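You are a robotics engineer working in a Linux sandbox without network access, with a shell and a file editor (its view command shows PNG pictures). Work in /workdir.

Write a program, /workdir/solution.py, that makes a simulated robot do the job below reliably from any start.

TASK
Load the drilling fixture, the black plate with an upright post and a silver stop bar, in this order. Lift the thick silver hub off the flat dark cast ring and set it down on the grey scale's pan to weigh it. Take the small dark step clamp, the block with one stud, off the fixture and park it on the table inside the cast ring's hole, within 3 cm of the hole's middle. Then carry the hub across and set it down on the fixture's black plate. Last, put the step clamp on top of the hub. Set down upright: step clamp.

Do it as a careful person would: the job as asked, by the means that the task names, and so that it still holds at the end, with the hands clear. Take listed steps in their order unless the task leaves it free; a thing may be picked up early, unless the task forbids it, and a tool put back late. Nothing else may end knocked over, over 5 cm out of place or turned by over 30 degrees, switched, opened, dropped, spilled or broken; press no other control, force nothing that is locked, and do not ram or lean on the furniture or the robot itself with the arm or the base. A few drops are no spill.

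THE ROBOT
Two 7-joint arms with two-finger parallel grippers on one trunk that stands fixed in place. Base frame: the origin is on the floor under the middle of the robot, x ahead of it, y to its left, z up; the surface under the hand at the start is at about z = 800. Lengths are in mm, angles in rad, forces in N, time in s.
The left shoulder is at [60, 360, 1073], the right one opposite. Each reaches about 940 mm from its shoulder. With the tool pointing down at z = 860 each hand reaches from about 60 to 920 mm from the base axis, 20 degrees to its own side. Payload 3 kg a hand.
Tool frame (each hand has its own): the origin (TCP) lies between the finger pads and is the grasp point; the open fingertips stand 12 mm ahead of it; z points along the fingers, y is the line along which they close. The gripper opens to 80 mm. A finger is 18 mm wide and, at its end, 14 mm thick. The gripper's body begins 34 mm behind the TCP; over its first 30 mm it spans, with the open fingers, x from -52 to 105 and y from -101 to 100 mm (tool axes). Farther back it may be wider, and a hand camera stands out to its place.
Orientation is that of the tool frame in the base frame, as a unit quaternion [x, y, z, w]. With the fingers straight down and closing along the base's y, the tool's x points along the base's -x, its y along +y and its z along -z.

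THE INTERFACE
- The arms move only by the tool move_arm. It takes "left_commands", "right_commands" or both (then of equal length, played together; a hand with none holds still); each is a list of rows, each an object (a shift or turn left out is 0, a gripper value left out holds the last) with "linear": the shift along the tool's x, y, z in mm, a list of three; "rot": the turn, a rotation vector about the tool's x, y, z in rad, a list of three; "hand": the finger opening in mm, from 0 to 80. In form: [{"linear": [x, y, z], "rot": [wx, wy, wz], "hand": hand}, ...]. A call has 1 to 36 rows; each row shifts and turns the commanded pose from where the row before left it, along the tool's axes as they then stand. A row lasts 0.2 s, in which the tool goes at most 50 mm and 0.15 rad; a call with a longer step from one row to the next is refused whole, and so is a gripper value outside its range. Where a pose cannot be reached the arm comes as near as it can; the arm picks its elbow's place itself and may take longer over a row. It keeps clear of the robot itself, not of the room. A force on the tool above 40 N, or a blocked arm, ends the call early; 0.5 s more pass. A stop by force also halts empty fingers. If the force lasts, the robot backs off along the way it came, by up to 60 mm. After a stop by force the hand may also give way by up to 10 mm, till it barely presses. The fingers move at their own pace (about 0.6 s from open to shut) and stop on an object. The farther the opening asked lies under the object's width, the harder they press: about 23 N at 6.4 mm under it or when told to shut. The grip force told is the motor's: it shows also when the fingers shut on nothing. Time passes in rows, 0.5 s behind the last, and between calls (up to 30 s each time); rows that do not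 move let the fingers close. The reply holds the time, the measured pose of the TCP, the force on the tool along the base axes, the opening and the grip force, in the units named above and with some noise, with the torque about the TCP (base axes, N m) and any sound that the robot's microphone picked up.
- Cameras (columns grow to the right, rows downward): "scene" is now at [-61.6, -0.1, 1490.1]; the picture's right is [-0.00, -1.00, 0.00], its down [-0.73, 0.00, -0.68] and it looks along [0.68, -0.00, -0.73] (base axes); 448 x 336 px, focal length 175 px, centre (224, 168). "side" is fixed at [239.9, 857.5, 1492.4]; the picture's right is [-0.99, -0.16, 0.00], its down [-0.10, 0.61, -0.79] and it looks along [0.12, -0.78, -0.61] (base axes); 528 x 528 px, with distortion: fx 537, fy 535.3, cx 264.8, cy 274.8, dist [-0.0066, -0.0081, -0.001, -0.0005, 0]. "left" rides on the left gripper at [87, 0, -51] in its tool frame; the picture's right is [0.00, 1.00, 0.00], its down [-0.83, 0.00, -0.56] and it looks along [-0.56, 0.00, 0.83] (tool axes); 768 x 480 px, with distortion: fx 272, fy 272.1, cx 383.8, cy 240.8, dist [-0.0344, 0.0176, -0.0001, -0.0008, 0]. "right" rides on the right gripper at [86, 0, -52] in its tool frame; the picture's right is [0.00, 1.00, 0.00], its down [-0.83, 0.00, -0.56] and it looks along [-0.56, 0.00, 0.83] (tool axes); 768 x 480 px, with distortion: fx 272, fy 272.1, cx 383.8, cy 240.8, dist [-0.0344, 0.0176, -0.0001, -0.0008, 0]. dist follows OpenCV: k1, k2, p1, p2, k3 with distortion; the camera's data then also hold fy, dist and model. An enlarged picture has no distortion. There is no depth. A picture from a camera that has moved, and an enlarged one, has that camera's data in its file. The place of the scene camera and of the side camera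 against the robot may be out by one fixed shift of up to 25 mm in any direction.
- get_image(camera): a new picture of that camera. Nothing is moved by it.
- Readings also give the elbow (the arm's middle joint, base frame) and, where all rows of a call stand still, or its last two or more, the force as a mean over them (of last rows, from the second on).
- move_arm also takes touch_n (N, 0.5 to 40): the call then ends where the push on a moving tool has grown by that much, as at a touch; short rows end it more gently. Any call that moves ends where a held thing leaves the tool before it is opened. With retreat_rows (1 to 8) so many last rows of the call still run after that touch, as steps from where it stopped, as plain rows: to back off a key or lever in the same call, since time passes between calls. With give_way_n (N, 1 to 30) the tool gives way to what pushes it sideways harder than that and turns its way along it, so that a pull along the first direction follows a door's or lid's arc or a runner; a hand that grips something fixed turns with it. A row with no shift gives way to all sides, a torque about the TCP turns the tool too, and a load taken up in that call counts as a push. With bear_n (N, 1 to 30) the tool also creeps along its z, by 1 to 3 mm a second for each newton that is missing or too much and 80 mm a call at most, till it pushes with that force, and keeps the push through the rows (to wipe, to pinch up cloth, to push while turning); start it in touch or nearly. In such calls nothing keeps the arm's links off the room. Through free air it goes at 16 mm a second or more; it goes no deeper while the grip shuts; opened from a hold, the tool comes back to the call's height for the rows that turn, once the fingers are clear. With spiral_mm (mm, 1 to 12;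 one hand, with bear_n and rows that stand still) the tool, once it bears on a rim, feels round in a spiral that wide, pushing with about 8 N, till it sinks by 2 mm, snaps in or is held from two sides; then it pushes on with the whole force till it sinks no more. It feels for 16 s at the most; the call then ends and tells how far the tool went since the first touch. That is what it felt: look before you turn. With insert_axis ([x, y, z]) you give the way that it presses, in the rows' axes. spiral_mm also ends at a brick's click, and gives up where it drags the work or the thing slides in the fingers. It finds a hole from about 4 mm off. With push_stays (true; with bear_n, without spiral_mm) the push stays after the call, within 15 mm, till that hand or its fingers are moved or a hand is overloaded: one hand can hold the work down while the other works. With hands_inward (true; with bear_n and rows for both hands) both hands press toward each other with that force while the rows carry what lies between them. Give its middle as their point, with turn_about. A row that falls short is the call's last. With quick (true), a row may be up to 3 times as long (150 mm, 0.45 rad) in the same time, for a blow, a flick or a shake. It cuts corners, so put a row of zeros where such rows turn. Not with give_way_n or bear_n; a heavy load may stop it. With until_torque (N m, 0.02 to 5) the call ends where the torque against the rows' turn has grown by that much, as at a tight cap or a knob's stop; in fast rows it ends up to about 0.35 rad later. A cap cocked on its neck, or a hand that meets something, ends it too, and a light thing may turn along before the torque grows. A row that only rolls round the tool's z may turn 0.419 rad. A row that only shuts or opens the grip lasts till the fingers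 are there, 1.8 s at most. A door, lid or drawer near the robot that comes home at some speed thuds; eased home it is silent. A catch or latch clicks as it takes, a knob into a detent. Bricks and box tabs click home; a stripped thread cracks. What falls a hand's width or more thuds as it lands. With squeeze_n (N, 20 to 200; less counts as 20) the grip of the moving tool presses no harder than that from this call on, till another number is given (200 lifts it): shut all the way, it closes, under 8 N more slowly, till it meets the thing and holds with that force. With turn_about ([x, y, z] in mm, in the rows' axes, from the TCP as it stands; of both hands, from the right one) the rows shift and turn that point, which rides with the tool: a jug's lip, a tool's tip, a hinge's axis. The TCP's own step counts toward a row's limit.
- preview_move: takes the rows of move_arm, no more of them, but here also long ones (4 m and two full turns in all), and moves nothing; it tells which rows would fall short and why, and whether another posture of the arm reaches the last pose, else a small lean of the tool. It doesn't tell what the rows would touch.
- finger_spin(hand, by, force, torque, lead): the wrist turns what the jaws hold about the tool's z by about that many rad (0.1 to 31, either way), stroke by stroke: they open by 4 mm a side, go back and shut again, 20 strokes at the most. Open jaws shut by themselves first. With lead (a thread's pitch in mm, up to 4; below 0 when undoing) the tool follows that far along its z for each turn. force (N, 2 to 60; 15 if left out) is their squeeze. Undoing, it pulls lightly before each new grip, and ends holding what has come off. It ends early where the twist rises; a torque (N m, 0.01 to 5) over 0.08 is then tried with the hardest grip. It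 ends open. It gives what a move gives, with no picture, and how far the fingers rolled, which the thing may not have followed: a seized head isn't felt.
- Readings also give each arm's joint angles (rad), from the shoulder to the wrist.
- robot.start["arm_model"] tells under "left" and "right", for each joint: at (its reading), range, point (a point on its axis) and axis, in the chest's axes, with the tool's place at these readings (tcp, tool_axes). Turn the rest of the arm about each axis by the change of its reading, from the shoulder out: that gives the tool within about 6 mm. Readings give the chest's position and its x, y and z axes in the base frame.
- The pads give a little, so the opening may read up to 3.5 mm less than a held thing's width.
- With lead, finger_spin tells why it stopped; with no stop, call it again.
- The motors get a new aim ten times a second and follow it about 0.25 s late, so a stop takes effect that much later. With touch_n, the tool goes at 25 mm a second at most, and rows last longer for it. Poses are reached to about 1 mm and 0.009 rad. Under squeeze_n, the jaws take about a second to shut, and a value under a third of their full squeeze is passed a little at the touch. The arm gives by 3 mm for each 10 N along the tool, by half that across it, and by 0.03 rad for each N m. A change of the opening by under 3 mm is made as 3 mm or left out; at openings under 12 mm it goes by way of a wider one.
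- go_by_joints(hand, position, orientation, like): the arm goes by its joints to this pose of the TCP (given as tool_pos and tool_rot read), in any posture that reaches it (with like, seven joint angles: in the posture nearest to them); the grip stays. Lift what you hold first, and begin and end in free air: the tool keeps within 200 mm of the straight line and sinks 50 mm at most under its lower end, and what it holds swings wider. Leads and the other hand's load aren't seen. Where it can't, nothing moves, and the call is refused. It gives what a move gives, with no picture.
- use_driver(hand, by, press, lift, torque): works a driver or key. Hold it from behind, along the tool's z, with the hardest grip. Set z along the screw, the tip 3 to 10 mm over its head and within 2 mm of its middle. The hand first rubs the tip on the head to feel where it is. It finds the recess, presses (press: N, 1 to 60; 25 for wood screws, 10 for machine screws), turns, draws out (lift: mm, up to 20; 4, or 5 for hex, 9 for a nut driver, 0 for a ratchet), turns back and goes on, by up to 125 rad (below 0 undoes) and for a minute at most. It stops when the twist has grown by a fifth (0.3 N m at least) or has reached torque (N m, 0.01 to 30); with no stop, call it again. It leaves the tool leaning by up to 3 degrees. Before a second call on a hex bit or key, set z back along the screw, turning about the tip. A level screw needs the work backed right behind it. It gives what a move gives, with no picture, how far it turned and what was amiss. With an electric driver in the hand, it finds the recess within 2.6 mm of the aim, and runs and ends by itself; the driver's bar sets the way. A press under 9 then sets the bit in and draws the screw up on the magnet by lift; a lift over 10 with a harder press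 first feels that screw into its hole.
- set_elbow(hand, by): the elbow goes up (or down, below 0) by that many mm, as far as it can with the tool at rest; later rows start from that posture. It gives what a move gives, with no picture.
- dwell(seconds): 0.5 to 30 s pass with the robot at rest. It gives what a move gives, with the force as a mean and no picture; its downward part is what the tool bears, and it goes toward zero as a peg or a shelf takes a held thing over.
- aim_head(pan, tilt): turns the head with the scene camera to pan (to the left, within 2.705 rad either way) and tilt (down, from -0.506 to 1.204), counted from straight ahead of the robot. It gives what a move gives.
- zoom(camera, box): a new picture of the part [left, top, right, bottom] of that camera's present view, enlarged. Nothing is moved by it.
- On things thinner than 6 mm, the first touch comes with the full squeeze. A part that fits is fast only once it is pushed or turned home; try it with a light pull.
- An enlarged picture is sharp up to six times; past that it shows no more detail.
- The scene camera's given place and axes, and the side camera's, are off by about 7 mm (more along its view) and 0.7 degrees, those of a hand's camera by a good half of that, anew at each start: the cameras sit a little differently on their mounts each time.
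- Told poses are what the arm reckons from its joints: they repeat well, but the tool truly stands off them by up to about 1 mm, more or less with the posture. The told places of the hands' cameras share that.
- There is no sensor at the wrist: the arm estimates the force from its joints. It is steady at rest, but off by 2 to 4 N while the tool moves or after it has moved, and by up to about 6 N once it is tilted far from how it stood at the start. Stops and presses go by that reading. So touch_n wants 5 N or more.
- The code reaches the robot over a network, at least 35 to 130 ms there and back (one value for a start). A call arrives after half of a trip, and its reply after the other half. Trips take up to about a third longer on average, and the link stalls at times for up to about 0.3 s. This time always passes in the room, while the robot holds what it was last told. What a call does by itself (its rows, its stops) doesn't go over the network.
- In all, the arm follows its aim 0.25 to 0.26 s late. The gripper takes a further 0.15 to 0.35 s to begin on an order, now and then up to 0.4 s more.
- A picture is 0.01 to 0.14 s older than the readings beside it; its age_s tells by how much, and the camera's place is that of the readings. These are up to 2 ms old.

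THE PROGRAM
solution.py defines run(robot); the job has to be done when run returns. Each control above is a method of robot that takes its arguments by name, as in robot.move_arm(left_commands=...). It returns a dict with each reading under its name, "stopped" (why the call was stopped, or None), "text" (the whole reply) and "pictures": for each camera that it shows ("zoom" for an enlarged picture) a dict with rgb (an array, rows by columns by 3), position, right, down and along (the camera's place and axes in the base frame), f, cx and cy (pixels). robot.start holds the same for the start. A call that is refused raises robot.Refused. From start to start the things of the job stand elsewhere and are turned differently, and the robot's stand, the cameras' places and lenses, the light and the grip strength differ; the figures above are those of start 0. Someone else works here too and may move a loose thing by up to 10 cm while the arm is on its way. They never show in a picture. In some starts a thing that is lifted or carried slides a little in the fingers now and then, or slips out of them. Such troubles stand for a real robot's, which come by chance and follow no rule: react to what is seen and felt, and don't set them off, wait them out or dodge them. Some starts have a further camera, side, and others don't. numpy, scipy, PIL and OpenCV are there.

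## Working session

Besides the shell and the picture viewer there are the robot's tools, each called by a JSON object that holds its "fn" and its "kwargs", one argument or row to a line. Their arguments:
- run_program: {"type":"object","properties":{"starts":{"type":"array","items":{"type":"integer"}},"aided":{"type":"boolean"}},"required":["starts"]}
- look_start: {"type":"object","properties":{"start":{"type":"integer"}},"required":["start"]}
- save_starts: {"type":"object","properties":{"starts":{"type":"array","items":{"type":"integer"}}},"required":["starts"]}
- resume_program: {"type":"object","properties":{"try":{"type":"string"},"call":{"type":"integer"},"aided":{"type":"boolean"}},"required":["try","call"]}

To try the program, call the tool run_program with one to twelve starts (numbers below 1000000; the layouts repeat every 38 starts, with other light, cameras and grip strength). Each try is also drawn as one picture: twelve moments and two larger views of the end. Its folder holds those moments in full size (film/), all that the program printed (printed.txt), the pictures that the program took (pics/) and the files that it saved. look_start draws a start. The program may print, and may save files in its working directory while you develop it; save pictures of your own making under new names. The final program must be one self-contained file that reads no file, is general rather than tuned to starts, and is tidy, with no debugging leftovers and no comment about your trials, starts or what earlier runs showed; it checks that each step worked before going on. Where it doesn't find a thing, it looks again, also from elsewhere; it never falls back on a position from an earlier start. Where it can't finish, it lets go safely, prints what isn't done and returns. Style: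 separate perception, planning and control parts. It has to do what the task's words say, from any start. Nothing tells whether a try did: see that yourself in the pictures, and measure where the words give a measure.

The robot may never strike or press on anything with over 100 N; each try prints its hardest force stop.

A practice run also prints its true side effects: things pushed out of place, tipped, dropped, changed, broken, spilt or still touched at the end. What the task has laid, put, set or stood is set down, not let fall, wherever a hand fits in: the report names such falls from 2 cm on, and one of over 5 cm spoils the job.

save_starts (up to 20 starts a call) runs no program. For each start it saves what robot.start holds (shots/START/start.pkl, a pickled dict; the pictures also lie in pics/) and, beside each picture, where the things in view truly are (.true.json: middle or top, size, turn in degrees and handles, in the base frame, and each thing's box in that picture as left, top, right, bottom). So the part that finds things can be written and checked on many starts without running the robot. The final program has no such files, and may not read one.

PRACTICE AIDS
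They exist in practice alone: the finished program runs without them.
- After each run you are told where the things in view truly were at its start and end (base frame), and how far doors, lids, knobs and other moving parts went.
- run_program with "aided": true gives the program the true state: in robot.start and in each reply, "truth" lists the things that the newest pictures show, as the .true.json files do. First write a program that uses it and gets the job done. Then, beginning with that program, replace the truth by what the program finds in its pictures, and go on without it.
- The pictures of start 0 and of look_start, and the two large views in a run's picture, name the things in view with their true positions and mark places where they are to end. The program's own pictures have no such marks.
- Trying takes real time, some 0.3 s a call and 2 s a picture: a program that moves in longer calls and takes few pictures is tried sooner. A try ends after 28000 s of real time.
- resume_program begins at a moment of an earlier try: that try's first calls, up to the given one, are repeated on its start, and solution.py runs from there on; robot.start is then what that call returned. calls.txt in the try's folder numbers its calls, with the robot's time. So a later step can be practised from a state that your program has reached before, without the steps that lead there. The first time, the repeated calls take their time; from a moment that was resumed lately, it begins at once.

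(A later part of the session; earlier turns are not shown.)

View /workdir/m_scene.png

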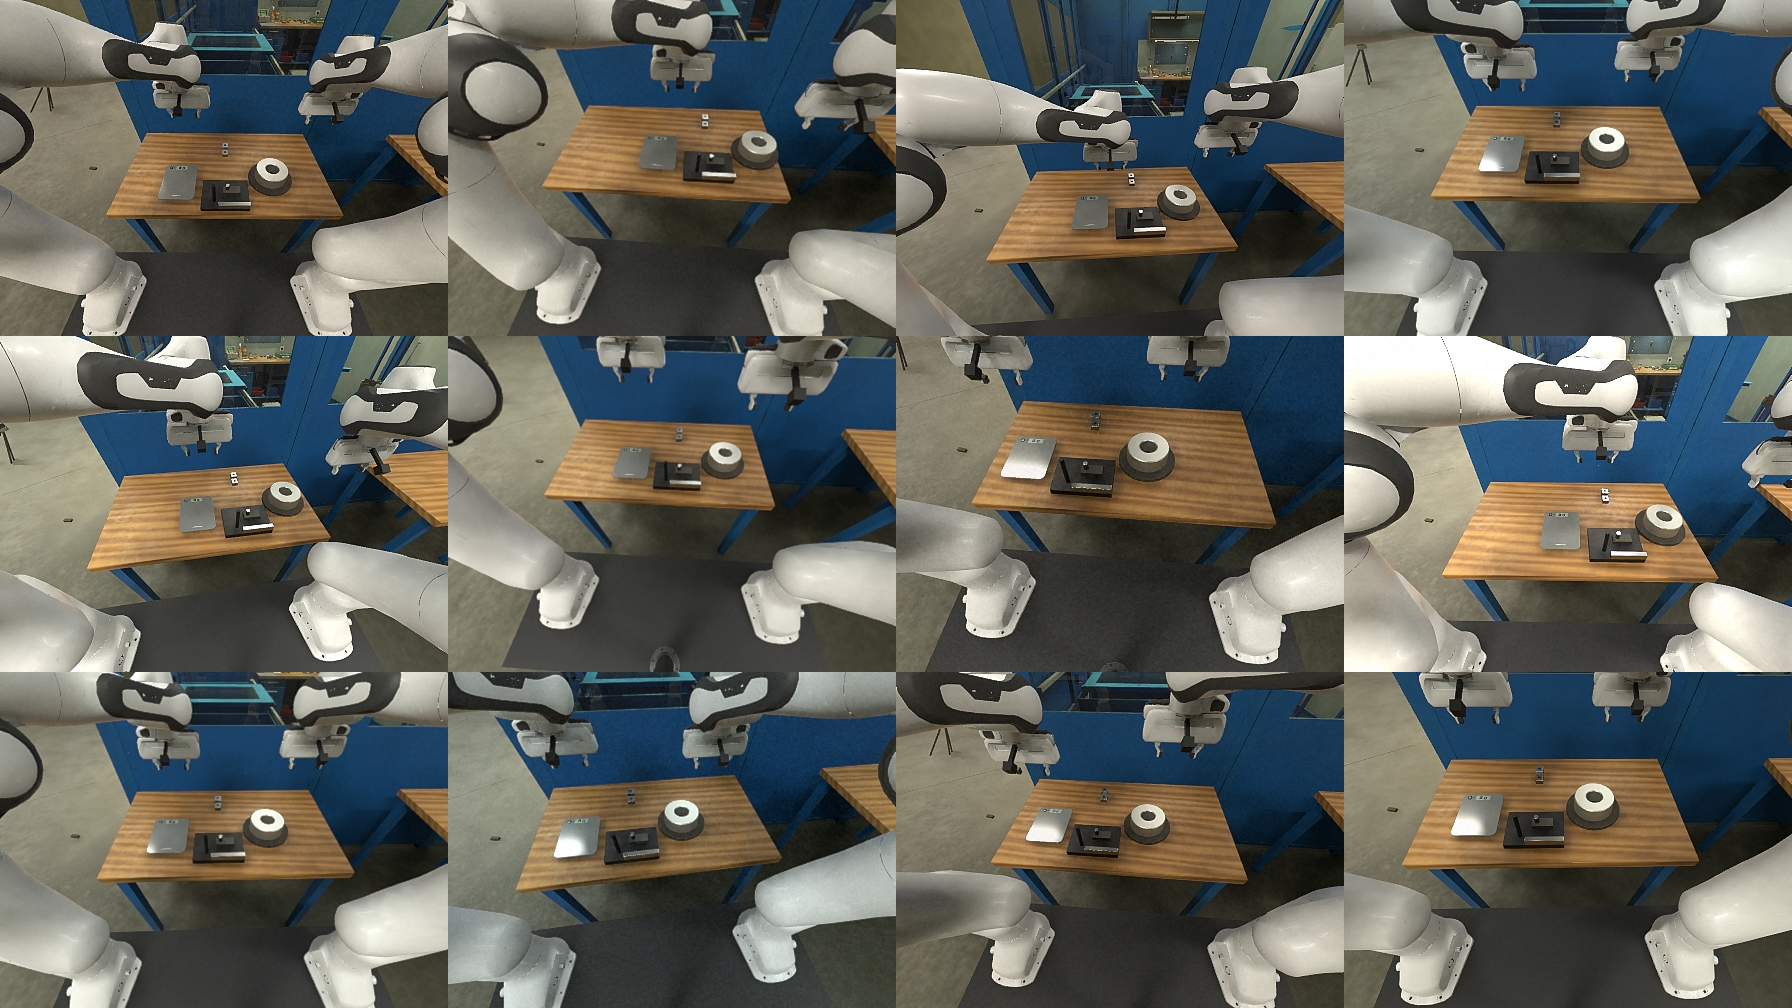

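View /workdir/m_side.png

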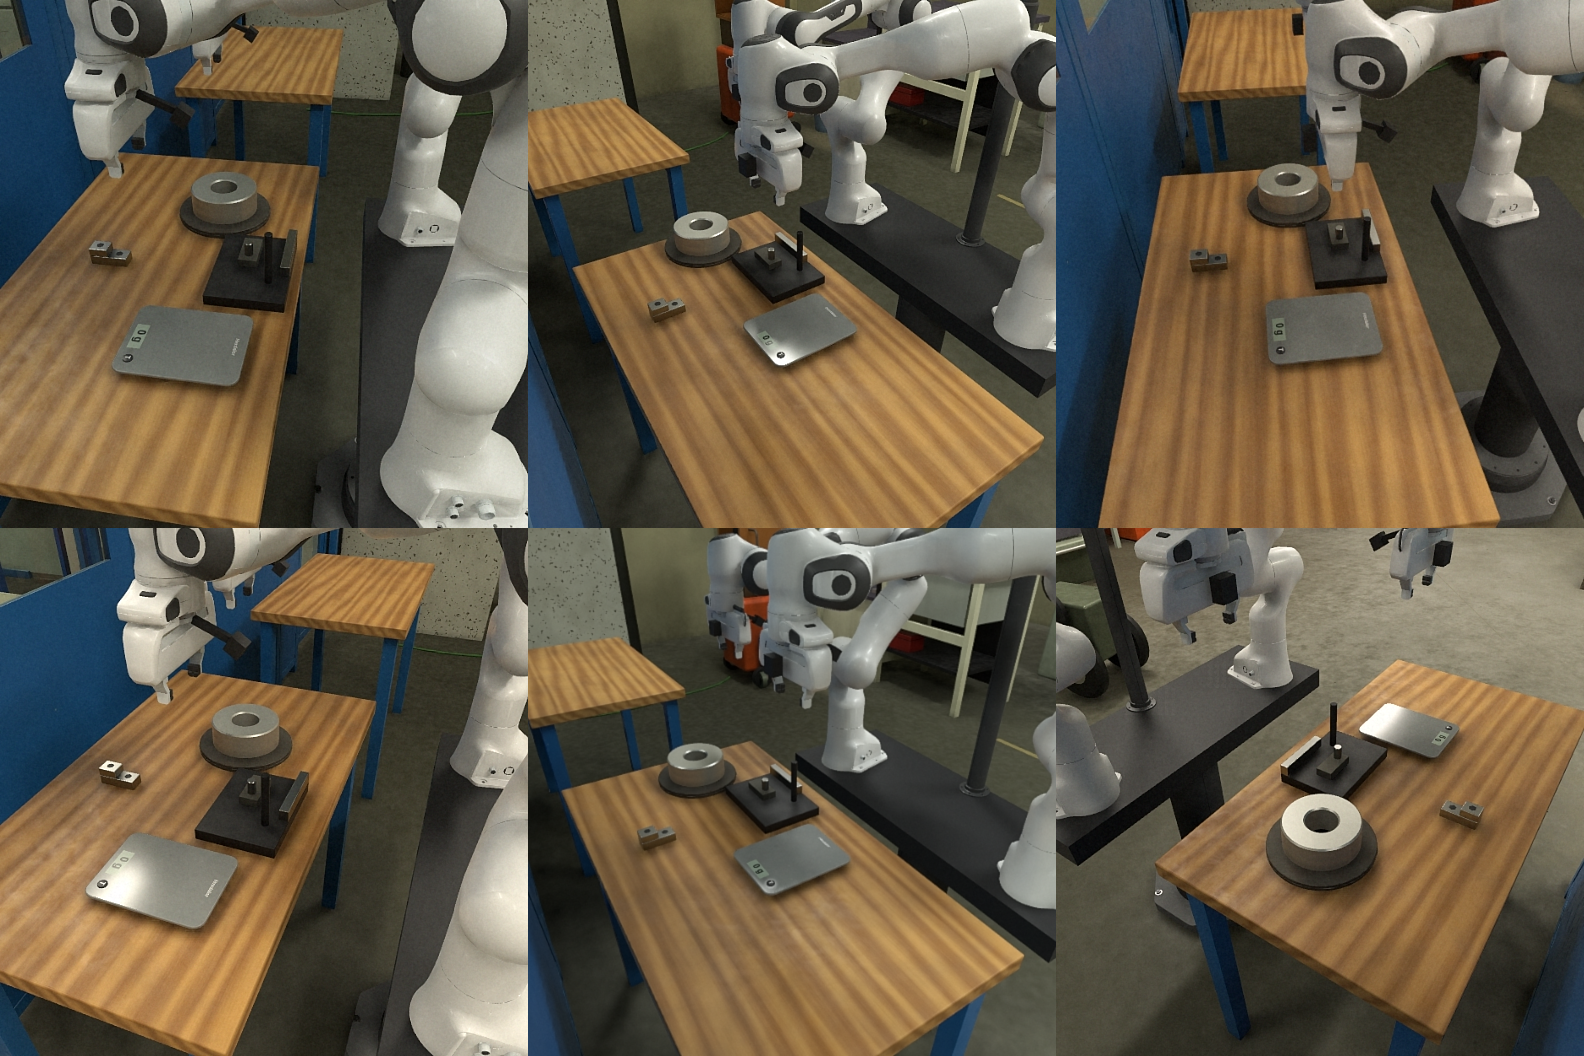

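```bash
cd /workdir; mkdir -p dev; cat > dev/lib.py <<'E'
import numpy as np, cv2, pickle
from scipy.spatial.transform import Rotation as Rot
def down_R(yaw, tilt=0.0):
    """tool pointing down; yaw=0: tool x along -x. tilt>0 about tool y"""
    R0=np.array([[-1,0,0],[0,1,0],[0,0,-1.]])
    return Rot.from_rotvec([0,0,yaw]).as_matrix()@R0@Rot.from_rotvec([0,tilt,0]).as_matrix()
class Ctl:
    def __init__(s,robot):
        s.r=robot; s.last=robot.start
        s.cmd={h:s.meas(h) for h in('left','right')}
    def meas(s,h):
        return np.array(s.last[h+'_tool_pos'],float),Rot.from_quat(s.last[h+'_tool_rot']).as_matrix()
    def rows(s,h,p,R,step=40,rstep=0.13,hand=None):
        p0,R0=s.meas(h)
        p=np.array(p,float)
        rv=Rot.from_matrix(R0.T@R).as_rotvec()
        n=int(max(1,np.ceil(np.linalg.norm(p-p0)/step),np.ceil(np.linalg.norm(rv)/rstep)))
        out=[];Rc=R0
        for i in range(n):
            d=Rc.T@(p-p0)/n
            row={'linear':[float(x) for x in d],'rot':[float(x) for x in rv/n]}
            if hand is not None: row['hand']=hand
            out.append(row); Rc=Rc@Rot.from_rotvec(rv/n).as_matrix()
        return out
    def go(s,h,p,R=None,step=40,rstep=0.13,hand=None,**kw):
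        if R is None: R=s.meas(h)[1]
        rows=s.rows(h,p,R,step,rstep,hand)
        while rows:
            s.last=s.r.move_arm(**{h+'_commands':rows[:36]},**kw); rows=rows[36:]
            if s.last['stopped']: break
        s.show(h); return s.last
    def grip(s,h,w,**kw):
        s.last=s.r.move_arm(**{h+'_commands':[{'hand':w}]},**kw); s.show(h); return s.last
    def show(s,h):
        l=s.last
        print(l['t'],h,l[h+'_tool_pos'],l[h+'_tool_rot'],'F',l[h+'_force'],'M',l[h+'_moment'],'w',l[h+'_width'],l[h+'_grip_force'],l['stopped'],list(l.get('pictures',{})))
def project(pic,P):
    P=np.atleast_2d(P)-pic['position']
    x=P@pic['right'];y=P@pic['down'];z=P@pic['along']
    x=x/z;y=y/z
    if 'dist' in pic:
        k1,k2,p1,p2,k3=pic['dist'];r2=x*x+y*y
        g=1+k1*r2+k2*r2*r2+k3*r2**3
        x,y=x*g+2*p1*x*y+p2*(r2+2*x*x),y*g+p1*(r2+2*y*y)+2*p2*x*y
    return np.stack([pic['cx']+pic['f']*x,pic['cy']+pic.get('fy',pic['f'])*y],1)
def truth(reply):
    t=reply['truth']
    if isinstance(t,dict): t=t['things']
    return {o['name']:o for o in t}
E
cat > dev/ex1.py <<'E'
def run(robot):
    c=Ctl(robot)
    print(robot.start['truth'])
    T=truth(robot.start)
    F=np.array(T['drilling fixture']['centre']); H=np.array(T['aluminium hub']['centre']); S=np.array(T['parts scale']['centre'])
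    pics={}
    def zoom(cam,pic,P,half,name):
        u,v=project(pic,P)[0]
        r=robot.zoom(camera=cam,box=[int(u-half),int(v-half*.75),int(u+half),int(v+half*.75)])
        print(r['text']); pics[name]=r['pictures']['zoom']
    sp=robot.start['pictures']
    zoom('scene',sp['scene'],F,40,'sceneF')
    zoom('scene',sp['scene'],F+[60,0,-40],90,'sceneAll')
    zoom('side',sp['side'],F,70,'sideF')
    c.go('right',[500,-450,1150],down_R(0))
    print(c.last['text'])
    # camera straight down
    R=down_R(0,0.595)
    print(R@np.array([-0.56,0,0.83]))
    off=R@np.array([87,0,-51])
    for name,P in (('S',S),('F',F)):
        c.go('left',np.array([P[0],P[1],1120])-off,R)
        pics[name]=robot.get_image(camera='left')['pictures']['left']
        zoom('left',pics[name],P,150,name+'z')
    c.go('left',[500,300,1150],down_R(0))
    c.go('right',np.array([H[0],H[1],1120])-off,R)
    pics['H']=robot.get_image(camera='right')['pictures']['right']
    zoom('right',pics['H'],H,150,'Hz')
    pickle.dump(pics,open('ex1.pkl','wb'))
    # try the lift
    c.go('right',[H[0],H[1]-54,950],down_R(0),hand=70)
    c.go('right',[H[0],H[1]-54,858],down_R(0),step=20,touch_n=10)
    c.grip('right',0)
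    print(c.last['text'])
    for z in (863,868,878,900):
        c.go('right',[H[0],H[1]-54,z],down_R(0),step=5)
        c.last=robot.dwell(seconds=1);c.show('right')
        r=robot.get_image(camera='scene'); print(truth(r)['aluminium hub'])
    zoom('side',sp['side'],H,70,'sideH')
    c.last=robot.dwell(seconds=10);c.show('right')
    r=robot.get_image(camera='scene'); print(truth(r)['aluminium hub'])
    c.go('right',[H[0],H[1]-54,858],down_R(0),step=5)
    c.grip('right',70)
    c.go('right',[H[0],H[1]-54,1000],down_R(0))
E
cat dev/lib.py dev/ex1.py > solution.py
```

```text
(no output)
```

{"fn": "run_program", "kwargs": {
  "starts": [0],
  "aided": true
}}

```text
start 0: the program ran to its end; ended at 46 s after 35 calls; force stops 1, the hardest at 51 N; side effects: none; picture: runs/003_start0/film.png
truly, at the start (base frame, mm): aluminium hub middle [508.0, -255.0, 846.0], turned 90.0 degrees; parts scale pan top [460.0, 205.0, 818.0], turned 90.0 degrees; step clamp middle [408.0, -55.0, 850.0], turned 90.0 degrees; long wooden table top [600.0, -25.0, 800.0], turned 90.0 degrees; drilling fixture middle [398.0, -25.0, 870.0], turned 90.0 degrees; parts scale tare button middle [564.0, 260.0, 819.0], slid to -0.0 (shut 0.0, open 2.0); parts scale middle [478.0, 205.0, 809.0], turned 90.0 degrees; cast ring blank middle [508.0, -255.0, 808.0], turned 90.0 degrees; spare chuck jaw middle [708.0, -25.0, 820.0], turned 90.0 degrees
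truly, at the end (base frame, mm): aluminium hub middle [508.0, -254.0, 846.0], turned 90.0 degrees; parts scale pan top [460.0, 205.0, 818.0], turned 90.0 degrees; step clamp middle [408.0, -55.0, 850.0], turned 90.0 degrees; long wooden table top [600.0, -25.0, 800.0], turned 90.0 degrees; drilling fixture middle [398.0, -25.0, 870.0], turned 90.0 degrees; cast ring blank middle [508.0, -255.0, 808.0], turned 90.0 degrees; parts scale tare button middle [564.0, 260.0, 819.0], slid to -0.0 (shut 0.0, open 2.0); parts scale middle [478.0, 205.0, 809.0], turned 90.0 degrees; spare chuck jaw middle [708.0, -25.0, 820.0], turned 90.0 degrees
truly, parts that move: parts scale tare button slides from 0 (shut) to 2 (open) mm: -0 at the start, -0 to -0 on the way, -0 at the end
]
19.7 right [507.2, -309.3, 858.3] [0.001, 1.0, 0.0, 0.001] F [-1.0, 0.4, -11.2] M [0.24, -0.11, 0.16] w 47.3 23.2 None []
21.3 right [507.7, -309.3, 858.5] [-0.001, 1.0, 0.0, 0.001] F [-2.2, 0.3, -14.5] M [-0.03, -0.03, 0.17] w 47.3 23.0 None []
{'name': 'aluminium hub', 'centre': [508.0, -255.0, 846.0], 'size': [156.0, 156.0, 60.0], 'yaw': 90.0, 'tilt': 0, 'foot_top_z': [816.0, 876.0]}
22.3 right [508.5, -308.9, 865.6] [-0.001, 1.0, -0.01, -0.001] F [-2.5, 2.4, -18.6] M [-0.56, -0.03, 0.32] w 47.6 23.6 None []
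23.9 right [508.4, -309.1, 866.3] [0.001, 1.0, -0.008, 0.0] F [-1.3, 2.2, -18.6] M [-0.57, -0.08, 0.13] w 47.3 22.8 None []
{'name': 'aluminium hub', 'centre': [508.0, -255.0, 849.0], 'size': [156.0, 156.0, 60.0], 'yaw': 90.0, 'tilt': 2, 'foot_top_z': [816.0, 882.0]}
25.1 right [508.7, -309.0, 877.9] [0.002, 1.0, -0.002, -0.002] F [-0.5, 1.6, -19.2] M [-0.64, -0.14, -0.09] w 48.7 22.9 None []
26.7 right [508.7, -309.3, 878.0] [0.002, 1.0, -0.002, -0.002] F [-0.7, 1.0, -18.8] M [-0.59, -0.14, -0.06] w 48.4 22.9 None []
{'name': 'aluminium hub', 'centre': [509.0, -257.0, 852.0], 'size': [156.0, 156.0, 60.0], 'yaw': 90.0, 'tilt': 5, 'foot_top_z': [815.0, 889.0]}
28.4 right [508.0, -309.0, 906.9] [0.001, 1.0, 0.008, 0.002] F [-0.7, -0.2, 0.3] M [-0.01, -0.04, 0.05] w 16.5 0.1 stopped in row 5 (right hand): the held thing left the tool; the commanded pose is now the measured one []
29.9 right [507.9, -308.9, 906.9] [0.001, 1.0, 0.008, 0.0] F [-0.7, 0.2, 0.3] M [-0.05, -0.05, 0.04] w 0.0 17.6 None []
{'name': 'aluminium hub', 'centre': [508.0, -254.0, 846.0], 'size': [156.0, 156.0, 60.0], 'yaw': 90.0, 'tilt': 0, 'foot_top_z': [816.0, 876.0]}
3.77 times; it has an f, cx and cy of its own
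40.7 right [507.9, -308.9, 906.9] [0.001, 1.0, 0.008, 0.0] F [-0.4, 0.2, 0.0] M [-0.07, -0.01, 0.05] w 0.0 17.5 None []
{'name': 'aluminium hub', 'centre': [508.0, -254.0, 846.0], 'size': [156.0, 156.0, 60.0], 'yaw': 90.0, 'tilt': 0, 'foot_top_z': [816.0, 876.0]}
42.9 right [509.7, -308.7, 889.4] [0.001, 1.0, 0.001, 0.001] F [1.9, -0.4, 2.5] M [-0.03, 0.16, 0.09] w 0.0 17.3 stopped in row 8 (right hand): the force on the tool passed its limit at 51 N (the readings are from after the stop); the commanded pose is now the measured one []
44.7 right [509.3, -308.6, 888.2] [0.002, 1.0, 0.001, 0.001] F [0.7, -0.4, 1.3] M [-0.06, 0.09, 0.11] w 69.7 0.1 None []
45.9 right [507.7, -309.5, 998.9] [0.002, 1.0, 0.001, 0.002] F [2.7, 0.1, 0.6] M [-0.04, 0.34, 0.0] w 69.7 0.0 None []
```

```bash
cd /workdir; ls runs/003_start0 runs/003_start0/*/; cut -c1-400 runs/003_start0/printed.txt | head -90; cat runs/003_start0/calls.txt | cut -c1-200 | head -40
```

```text
runs/003_start0:
calls.txt
ex1.pkl
film
film.png
pics
printed.txt
solution.py

runs/003_start0/film/:
00_0s.png
01_6s.png
02_11s.png
03_17s.png
04_21s.png
05_24s.png
06_27s.png
07_30s.png
08_41s.png
09_41s.png
10_46s.png
11_46s.png

runs/003_start0/pics/:
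000_left.json
000_left.png
000_right.json
000_right.png
000_scene.json
000_scene.png
000_side.json
000_side.png
001_zoom.json
001_zoom.png
002_zoom.json
002_zoom.png
003_zoom.json
003_zoom.png
006_left.json
006_left.png
007_zoom.json
007_zoom.png
010_left.json
010_left.png
011_zoom.json
011_zoom.png
015_right.json
015_right.png
016_zoom.json
016_zoom.png
023_scene.json
023_scene.png
026_scene.json
026_scene.png
029_scene.json
029_scene.png
032_scene.json
032_scene.png
033_zoom.json
033_zoom.png
036_scene.json
036_scene.png
[{'name': 'aluminium hub', 'centre': [508.0, -255.0, 846.0], 'size': [156.0, 156.0, 60.0], 'yaw': 90.0, 'tilt': 0, 'foot_top_z': [816.0, 876.0]}, {'name': 'parts scale pan', 'top': [460.0, 205.0, 818.0], 'size': [146.0, 140.0], 'yaw': 90.0}, {'name': 'step clamp', 'centre': [408.0, -55.0, 850.0], 'size': [80.0, 40.0, 50.0], 'yaw': 90.0, 'tilt': 0, 'foot_top_z': [825.0, 875.0]}, {'name': 'long wood
5.60 times; it has an f, cx and cy of its own
2.49 times; it has an f, cx and cy of its own
3.77 times; it has an f, cx and cy of its own
2.1 right [500.9, -449.6, 1150.1] [0.0, 1.0, 0.0, 0.0] F [0.3, -0.1, -0.3] M [-0.08, -0.01, 0.03] w 80.1 0.1 None []
t: 2.1
left_tool_pos: [556.5, 137.4, 1138.6]
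left_tool_rot: [0.0, 1.0, 0.0, 0.001]
left_force: [1.2, -0.4, 0.8]
left_moment: [0.03, 0.13, -0.04]
left_width: 80.1
left_grip_force: 0.0
left_joint angles: [0.326, -0.052, 0.093, 1.955, 0.005, 1.237, 0.417]
left_elbow: [119.8, 331.9, 1393.1]
right_tool_pos: [500.9, -449.6, 1150.1]
right_tool_rot: [0.0, 1.0, 0.0, 0.0]
right_force: [0.3, -0.1, -0.3]
right_moment: [-0.08, -0.01, 0.03]
right_width: 80.1
right_grip_force: 0.1
right_joint angles: [-0.129, -0.344, -0.063, 2.231, -0.023, 1.255, -0.182]
right_elbow: [31.1, -361.0, 1397.9]
right joints allow a turn about the tool's z of: [2.443, -4.363]
chest position: [0.0, 0.1, 1072.9]
chest axes: [[1.0, 0.0, 0.0001], [0.0, 1.0, 0.0], [-0.0001, 0.0, 1.0]]
head pan, tilt: [-0.002, 0.819]
[-0.00145911  0.         -1.00124816]
3.7 left [520.8, 204.4, 1029.8] [0.002, 0.956, -0.003, -0.292] F [-0.1, -2.8, 3.0] M [0.36, -0.18, -0.17] w 80.1 0.0 None []
2.11 times; it has an f, cx and cy of its own
5.9 left [442.0, -24.7, 1027.0] [-0.001, 0.955, 0.004, -0.296] F [-1.2, -0.4, 2.5] M [0.13, -0.3, -0.05] w 80.1 0.0 None []
2.11 times; it has an f, cx and cy of its own
8.4 left [498.6, 300.1, 1149.9] [-0.002, 1.0, -0.003, 0.001] F [0.9, -2.6, 0.7] M [0.27, -0.01, -0.03] w 80.1 0.1 None []
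11.0 right [550.8, -255.6, 1029.8] [0.001, 0.956, 0.002, -0.293] F [0.0, -0.3, -1.0] M [0.14, 0.03, 0.07] w 80.1 0.1 None []
2.11 times; it has an f, cx and cy of its own
12.8 right [507.4, -309.5, 949.8] [-0.001, 1.0, 0.0, -0.002] F [0.4, -0.8, -0.3] M [0.09, -0.02, 0.12] w 70.0 0.3 None []
17.0 right [508.3, -309.3, 857.9] [-0.001, 1.0, -0.001, 0.002] F [-1.3, 0.3, 0.4] M [-0.11, -0.13, 0.0] w 70.0 0.0 None []
18.7 right [508.2, -309.0, 858.0] [-0.003, 1.0, 0.0, 0.002] F [-1.6, 0.4, 1.1] M [-0.43, -0.15, -0.03] w 47.3 23.0 None []
t: 18.7
left_tool_pos: [498.7, 300.1, 1149.9]
left_tool_rot: [-0.002, 1.0, 0.0, 0.001]
left_force: [1.4, -1.1, 1.7]
left_mean force: [1.51, -0.8, 1.53]
left_moment: [0.13, 0.07, 0.09]
left_width: 80.1
left_grip_force: 0.1
left_joint angles: [0.195, -0.367, -0.052, 2.253, -0.021, 1.253, 0.155]
left_elbow: [25.1, 370.8, 1398.0]
right_tool_pos: [508.2, -309.0, 858.0]
right_tool_rot: [-0.003, 1.0, 0.0, 0.002]
right_force: [-1.6, 0.4, 1.1]
right_mean force: [-1.27, 0.42, 0.65]
right_moment: [-0.43, -0.15, -0.03]
right_width: 47.3
right_grip_force: 23.0
right_joint angles: [0.01, 0.129, 0.098, 2.567, -0.031, 0.442, 0.131]
right_elbow: [182.0, -351.1, 1375.9]
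right joints allow a turn about the tool's z of: [1.92, -3.84]
chest position: [0.1, 0.1, 1072.9]
chest axes: [[1.0, 0.0, 0.0], [0.0, 1.0, 0.0], [0.0, 0.0, 1.0]]
head pan, tilt: [-0.002, 0.819]
19.7 right [507.2, -309.3, 858.3] [0.001, 1.0, 0.0, 0.001] F [-1.0, 0.4, -11.2] M [0.24, -0.11, 0.16] w 47.3 23.2 None []
21.3 right [507.7, -309.3, 858.5] [-0.001, 1.0, 0.0, 0.001] F [-2.2, 0.3, -14.5] M [-0.03, -0.03, 0.17] w 47.3 23.0 None []
{'name': 'aluminium hub', 'centre': [508.0, -255.0, 846.0], 'size': [156.0, 156.0, 60.0], 'yaw': 90.0, 'tilt': 0, 'foot_top_z': [816.0, 876.0]}
22.3 right [508.5, -308.9, 865.6] [-0.001, 1.0, -0.01, -0.001] F [-2.5, 2.4, -18.6] M [-0.56, -0.03, 0.32] w 47.6 23.6 None []
23.9 right [508.4, -309.1, 866.3] [0.001, 1.0, -0.008, 0.0] F [-1.3, 2.2, -18.6] M [-0.57, -0.08, 0.13] w 47.3 22.8 None []
{'name': 'aluminium hub', 'centre': [508.0, -255.0, 849.0], 'size': [156.0, 156.0, 60.0], 'yaw': 90.0, 'tilt': 2, 'foot_top_z': [816.0, 882.0]}
25.1 right [508.7, -309.0, 877.9] [0.002, 1.0, -0.002, -0.002] F [-0.5, 1.6, -19.2] M [-0.64, -0.14, -0.09] w 48.7 22.9 None []
26.7 right [508.7, -309.3, 878.0] [0.002, 1.0, -0.002, -0.002] F [-0.7, 1.0, -18.8] M [-0.59, -0.14, -0.06] w 48.4 22.9 None []
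{'name': 'aluminium hub', 'centre': [509.0, -257.0, 852.0], 'size': [156.0, 156.0, 60.0], 'yaw': 90.0, 'tilt': 5, 'foot_top_z': [815.0, 889.0]}
28.4 right [508.0, -309.0, 906.9] [0.001, 1.0, 0.008, 0.002] F [-0.7, -0.2, 0.3] M [-0.01, -0.04, 0.05] w 16.5 0.1 stopped in row 5 (right hand): the held thing left the tool; the commanded pose is now the measured one []
29.9 right [507.9, -308.9, 906.9] [0.001, 1.0, 0.008, 0.0] F [-0.7, 0.2, 0.3] M [-0.05, -0.05, 0.04] w 0.0 17.6 None []
{'name': 'aluminium hub', 'centre': [508.0, -254.0, 846.0], 'size': [156.0, 156.0, 60.0], 'yaw': 90.0, 'tilt': 0, 'foot_top_z': [816.0, 876.0]}
3.77 times; it has an f, cx and cy of its own
40.7 right [507.9, -308.9, 906.9] [0.001, 1.0, 0.008, 0.0] F [-0.4, 0.2, 0.0] M [-0.07, -0.01, 0.05] w 0.0 17.5 None []
{'name': 'aluminium hub', 'centre': [508.0, -254.0, 846.0], 'size': [156.0, 156.0, 60.0], 'yaw': 90.0, 'tilt': 0, 'foot_top_z': [816.0, 876.0]}
42.9 right [509.7, -308.7, 889.4] [0.001, 1.0, 0.001, 0.001] F [1.9, -0.4, 2.5] M [-0.03, 0.16, 0.09] w 0.0 17.3 stopped in row 8 (right hand): the force on the tool passed its limit at 51 N (the readings are from after the stop); the commanded pose is now the measured one []
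44.7 right [509.3, -308.6, 888.2] [0.002, 1.0, 0.001, 0.001] F [0.7, -0.4, 1.3] M [-0.06, 0.09, 0.11] w 69.7 0.1 None []
45.9 right [507.7, -309.5, 998.9] [0.002, 1.0, 0.001, 0.002] F [2.7, 0.1, 0.6] M [-0.04, 0.34, 0.0] w 69.7 0.0 None []
1 0.2 s zoom
2 0.3 s zoom
3 0.4 s zoom
4 2.1 s move_arm
5 3.7 s move_arm
6 3.8 s get_image
7 3.8 s zoom
8 5.9 s move_arm
9 6.0 s get_image
10 6.0 s zoom
11 8.4 s move_arm
12 11.0 s move_arm
13 11.0 s get_image
14 11.1 s zoom
15 12.8 s move_arm
16 17.0 s move_arm
17 18.7 s move_arm
18 19.7 s move_arm
19 21.3 s dwell
20 21.3 s get_image
21 22.3 s move_arm
22 23.9 s dwell
23 24.0 s get_image
24 25.1 s move_arm
25 26.7 s dwell
26 26.8 s get_image
27 28.4 s move_arm
28 29.9 s dwell
29 30.0 s get_image
30 30.1 s zoom
31 40.7 s dwell
32 40.7 s get_image
33 42.9 s move_arm
34 44.7 s move_arm
35 45.9 s move_arm
```

View /workdir/runs/003_start0/film.png

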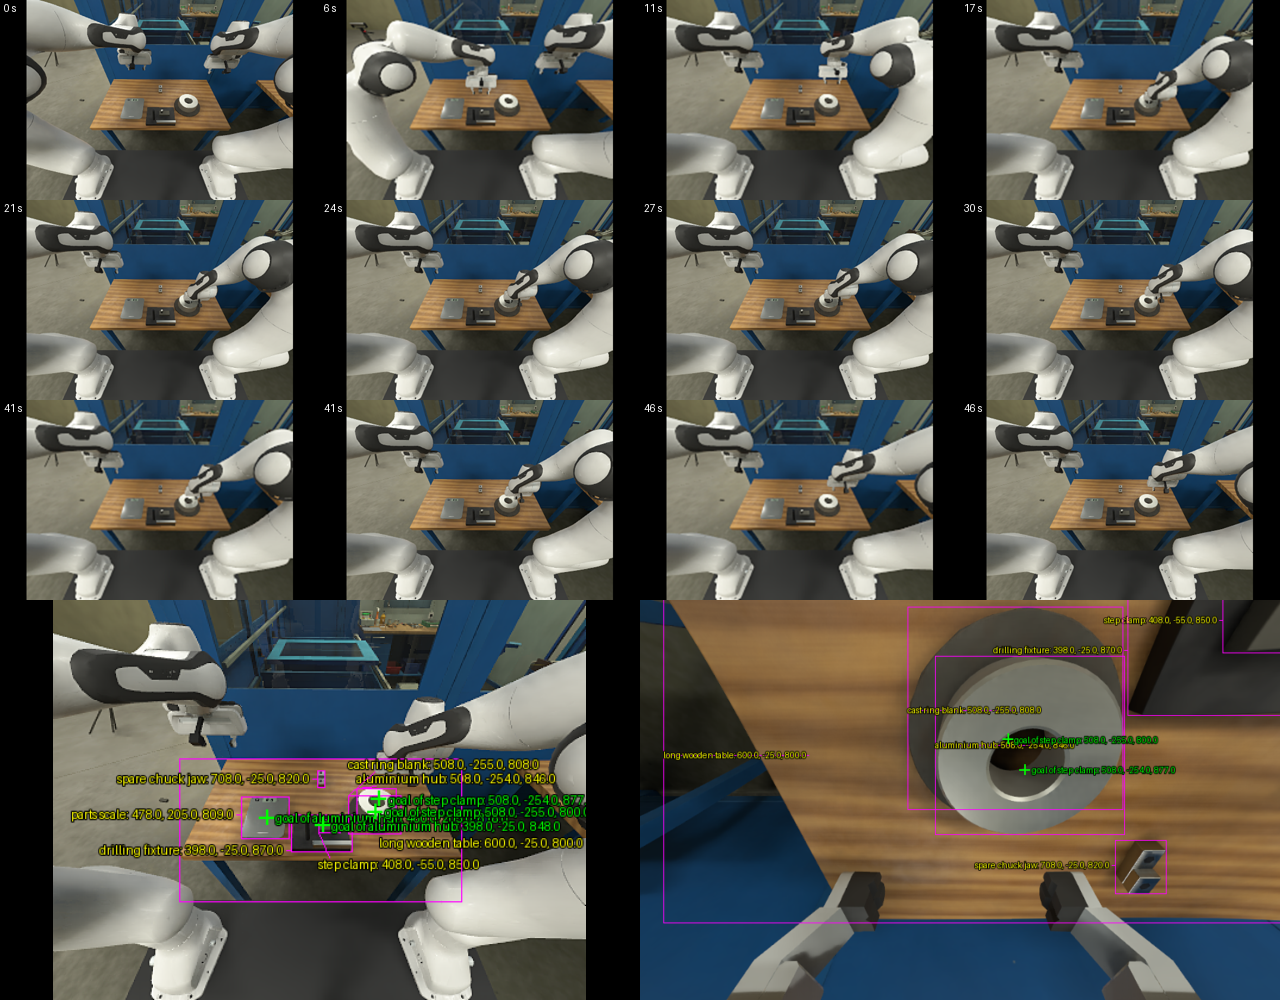

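```bash
cd /workdir; python3 -c "
import pickle
p=pickle.load(open('runs/003_start0/ex1.pkl','rb'))
for k,v in p.items(): print(k,v['rgb'].shape,v['f'],v['cx'],v['cy'],v['position'])
from PIL import Image
W=Image.new('RGB',(1600,1000))
W.paste(Image.fromarray(p['sceneF']['rgb']),(0,0));W.paste(Image.fromarray(p['sceneAll']['rgb']),(450,0));W.paste(Image.fromarray(p['sideF']['rgb']),(900,0))
W.paste(Image.fromarray(p['F']['rgb']),(0,480));W.paste(Image.fromarray(p['Fz']['rgb']),(780,480))
W.save('m1.png')
W=Image.new('RGB',(1540,970))
W.paste(Image.fromarray(p['S']['rgb']),(0,0));W.paste(Image.fromarray(p['Sz']['rgb']),(770,0))
W.paste(Image.fromarray(p['H']['rgb']),(0,485));W.paste(Image.fromarray(p['Hz']['rgb']),(770,485))
W.save('m2.png')
"
```

```text
sceneF (336, 448, 3) 979.9 196.0 56.0 [-6.1600e+01 -1.0000e-01  1.4901e+03]
sceneAll (336, 448, 3) 435.5 211.6 131.9 [-6.1600e+01 -1.0000e-01  1.4901e+03]
sideF (528, 528, 3) 2024.4 297.0 370.9 [ 239.9  857.5 1492.4]
S (480, 768, 3) 272.0 383.8 240.8 [ 477.3  205.6 1120.3]
Sz (480, 768, 3) 572.8 382.9 240.5 [ 477.3  205.7 1120. ]
F (480, 768, 3) 272.0 383.8 240.8 [ 398.5  -25.7 1117.7]
Fz (480, 768, 3) 572.6 387.3 238.4 [ 398.3  -25.8 1117.7]
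H (480, 768, 3) 272.0 383.8 240.8 [ 507.8 -255.7 1121.5]
Hz (480, 768, 3) 572.8 385.1 240.5 [ 507.8 -255.7 1121.5]
```

View /workdir/m1.png

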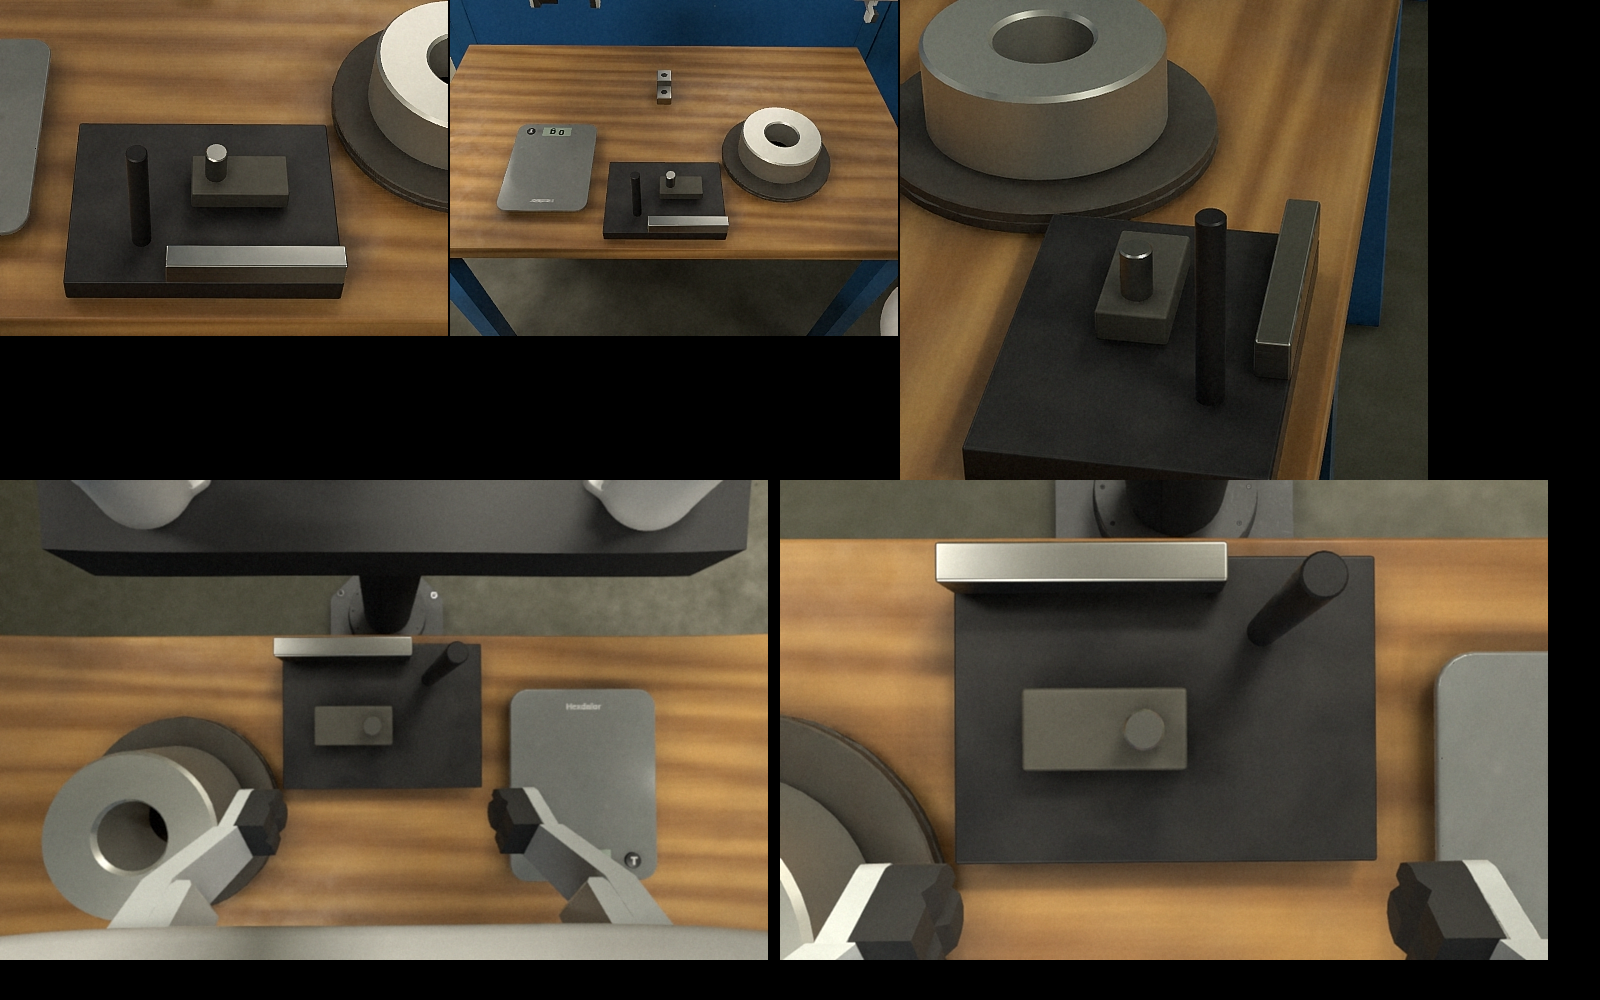

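View /workdir/m2.png

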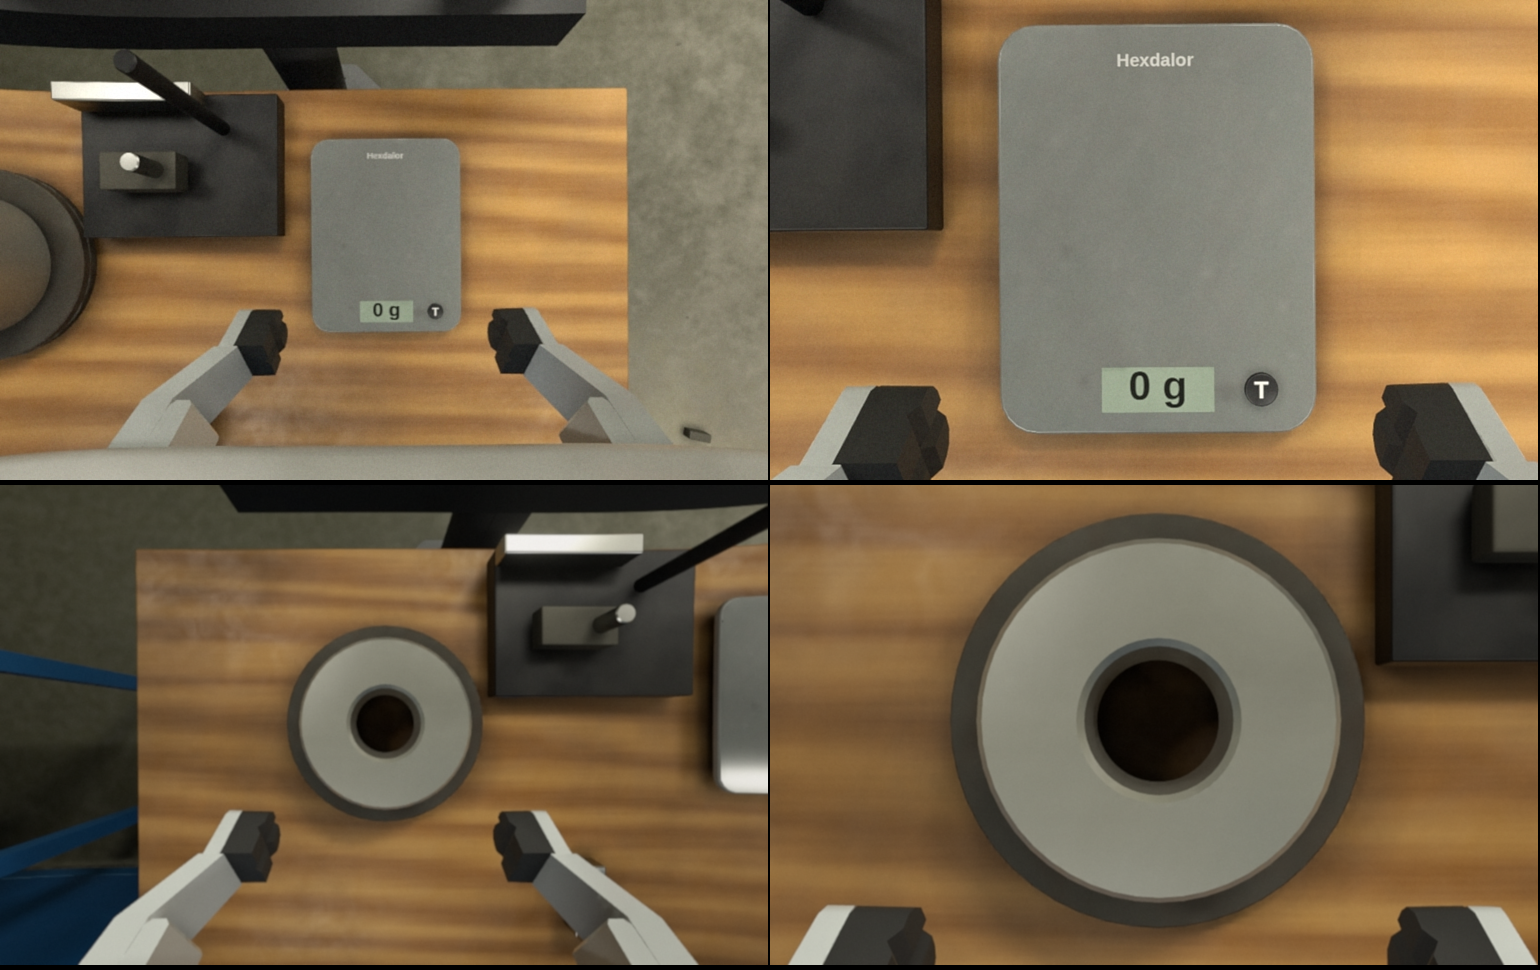

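```bash
cd /workdir; cat > dev/ex2.py <<'E'
def run(robot):
    c=Ctl(robot)
    T=truth(robot.start)
    H=np.array(T['aluminium hub']['centre'])
    sp=robot.start['pictures']
    pics={}
    def hub():
        r=robot.get_image(camera='scene'); o=truth(r)['aluminium hub']; print('     HUB',o['centre'],o['tilt'],o['foot_top_z']); return np.array(o['centre'])
    def zoom(cam,P,half,name):
        u,v=project(sp[cam],P)[0]
        r=robot.zoom(camera=cam,box=[int(u-half),int(v-half),int(u+half),int(v+half)])
        pics[name]=r['pictures']['zoom']
    R=down_R(0)
    c.go('left',[400,400,1150],R)
    c.go('right',[H[0],H[1],950],R,hand=15)
    zoom('scene',[H[0],H[1],960],30,'fing')
    zoom('side',[H[0],H[1],980],60,'fing2')
    for depth in (3,10,18):
        print('INNER',depth)
        H=hub()
        c.go('right',[H[0],H[1],900],R,hand=15)
        c.go('right',[H[0],H[1],876-depth],R,step=10,touch_n=10)
        c.grip('right',80)
        c.last=robot.dwell(seconds=1);c.show('right')
        zoom('scene',[H[0],H[1],890],30,'in%d'%depth)
        p=c.meas('right')[0]
        for dz in (6,12,20):
            c.go('right',p+[0,0,dz],R,step=3)
            c.last=robot.dwell(seconds=1);c.show('right')
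            hub()
        c.last=robot.dwell(seconds=8);c.show('right'); h=hub()
        if h[2]>848:
            c.go('right',c.meas('right')[0]-[0,0,h[2]-846+7],R,step=3)
        c.grip('right',15)
        c.go('right',[H[0],H[1],920],R)
    H=hub()
    print('DEEP')
    c.go('right',[H[0],H[1]-54,920],R,hand=70)
    c.go('right',[H[0],H[1]-54,846],R,step=20,touch_n=10)
    c.grip('right',0,squeeze_n=150)
    c.last=robot.dwell(seconds=1);c.show('right')
    p=c.meas('right')[0]
    for dz in (6,12,20,30):
        c.go('right',p+[0,0,dz],R,step=3)
        c.last=robot.dwell(seconds=1);c.show('right')
        hub()
    zoom('scene',[H[0],H[1],890],30,'deep')
    c.go('right',p+[0,0,8],R,step=3,touch_n=25)
    c.grip('right',70)
    c.go('right',[H[0],H[1]-54,1000],R)
    pickle.dump(pics,open('ex2.pkl','wb'))
E
cat dev/lib.py dev/ex2.py > solution.py
```

```text
(no output)
```

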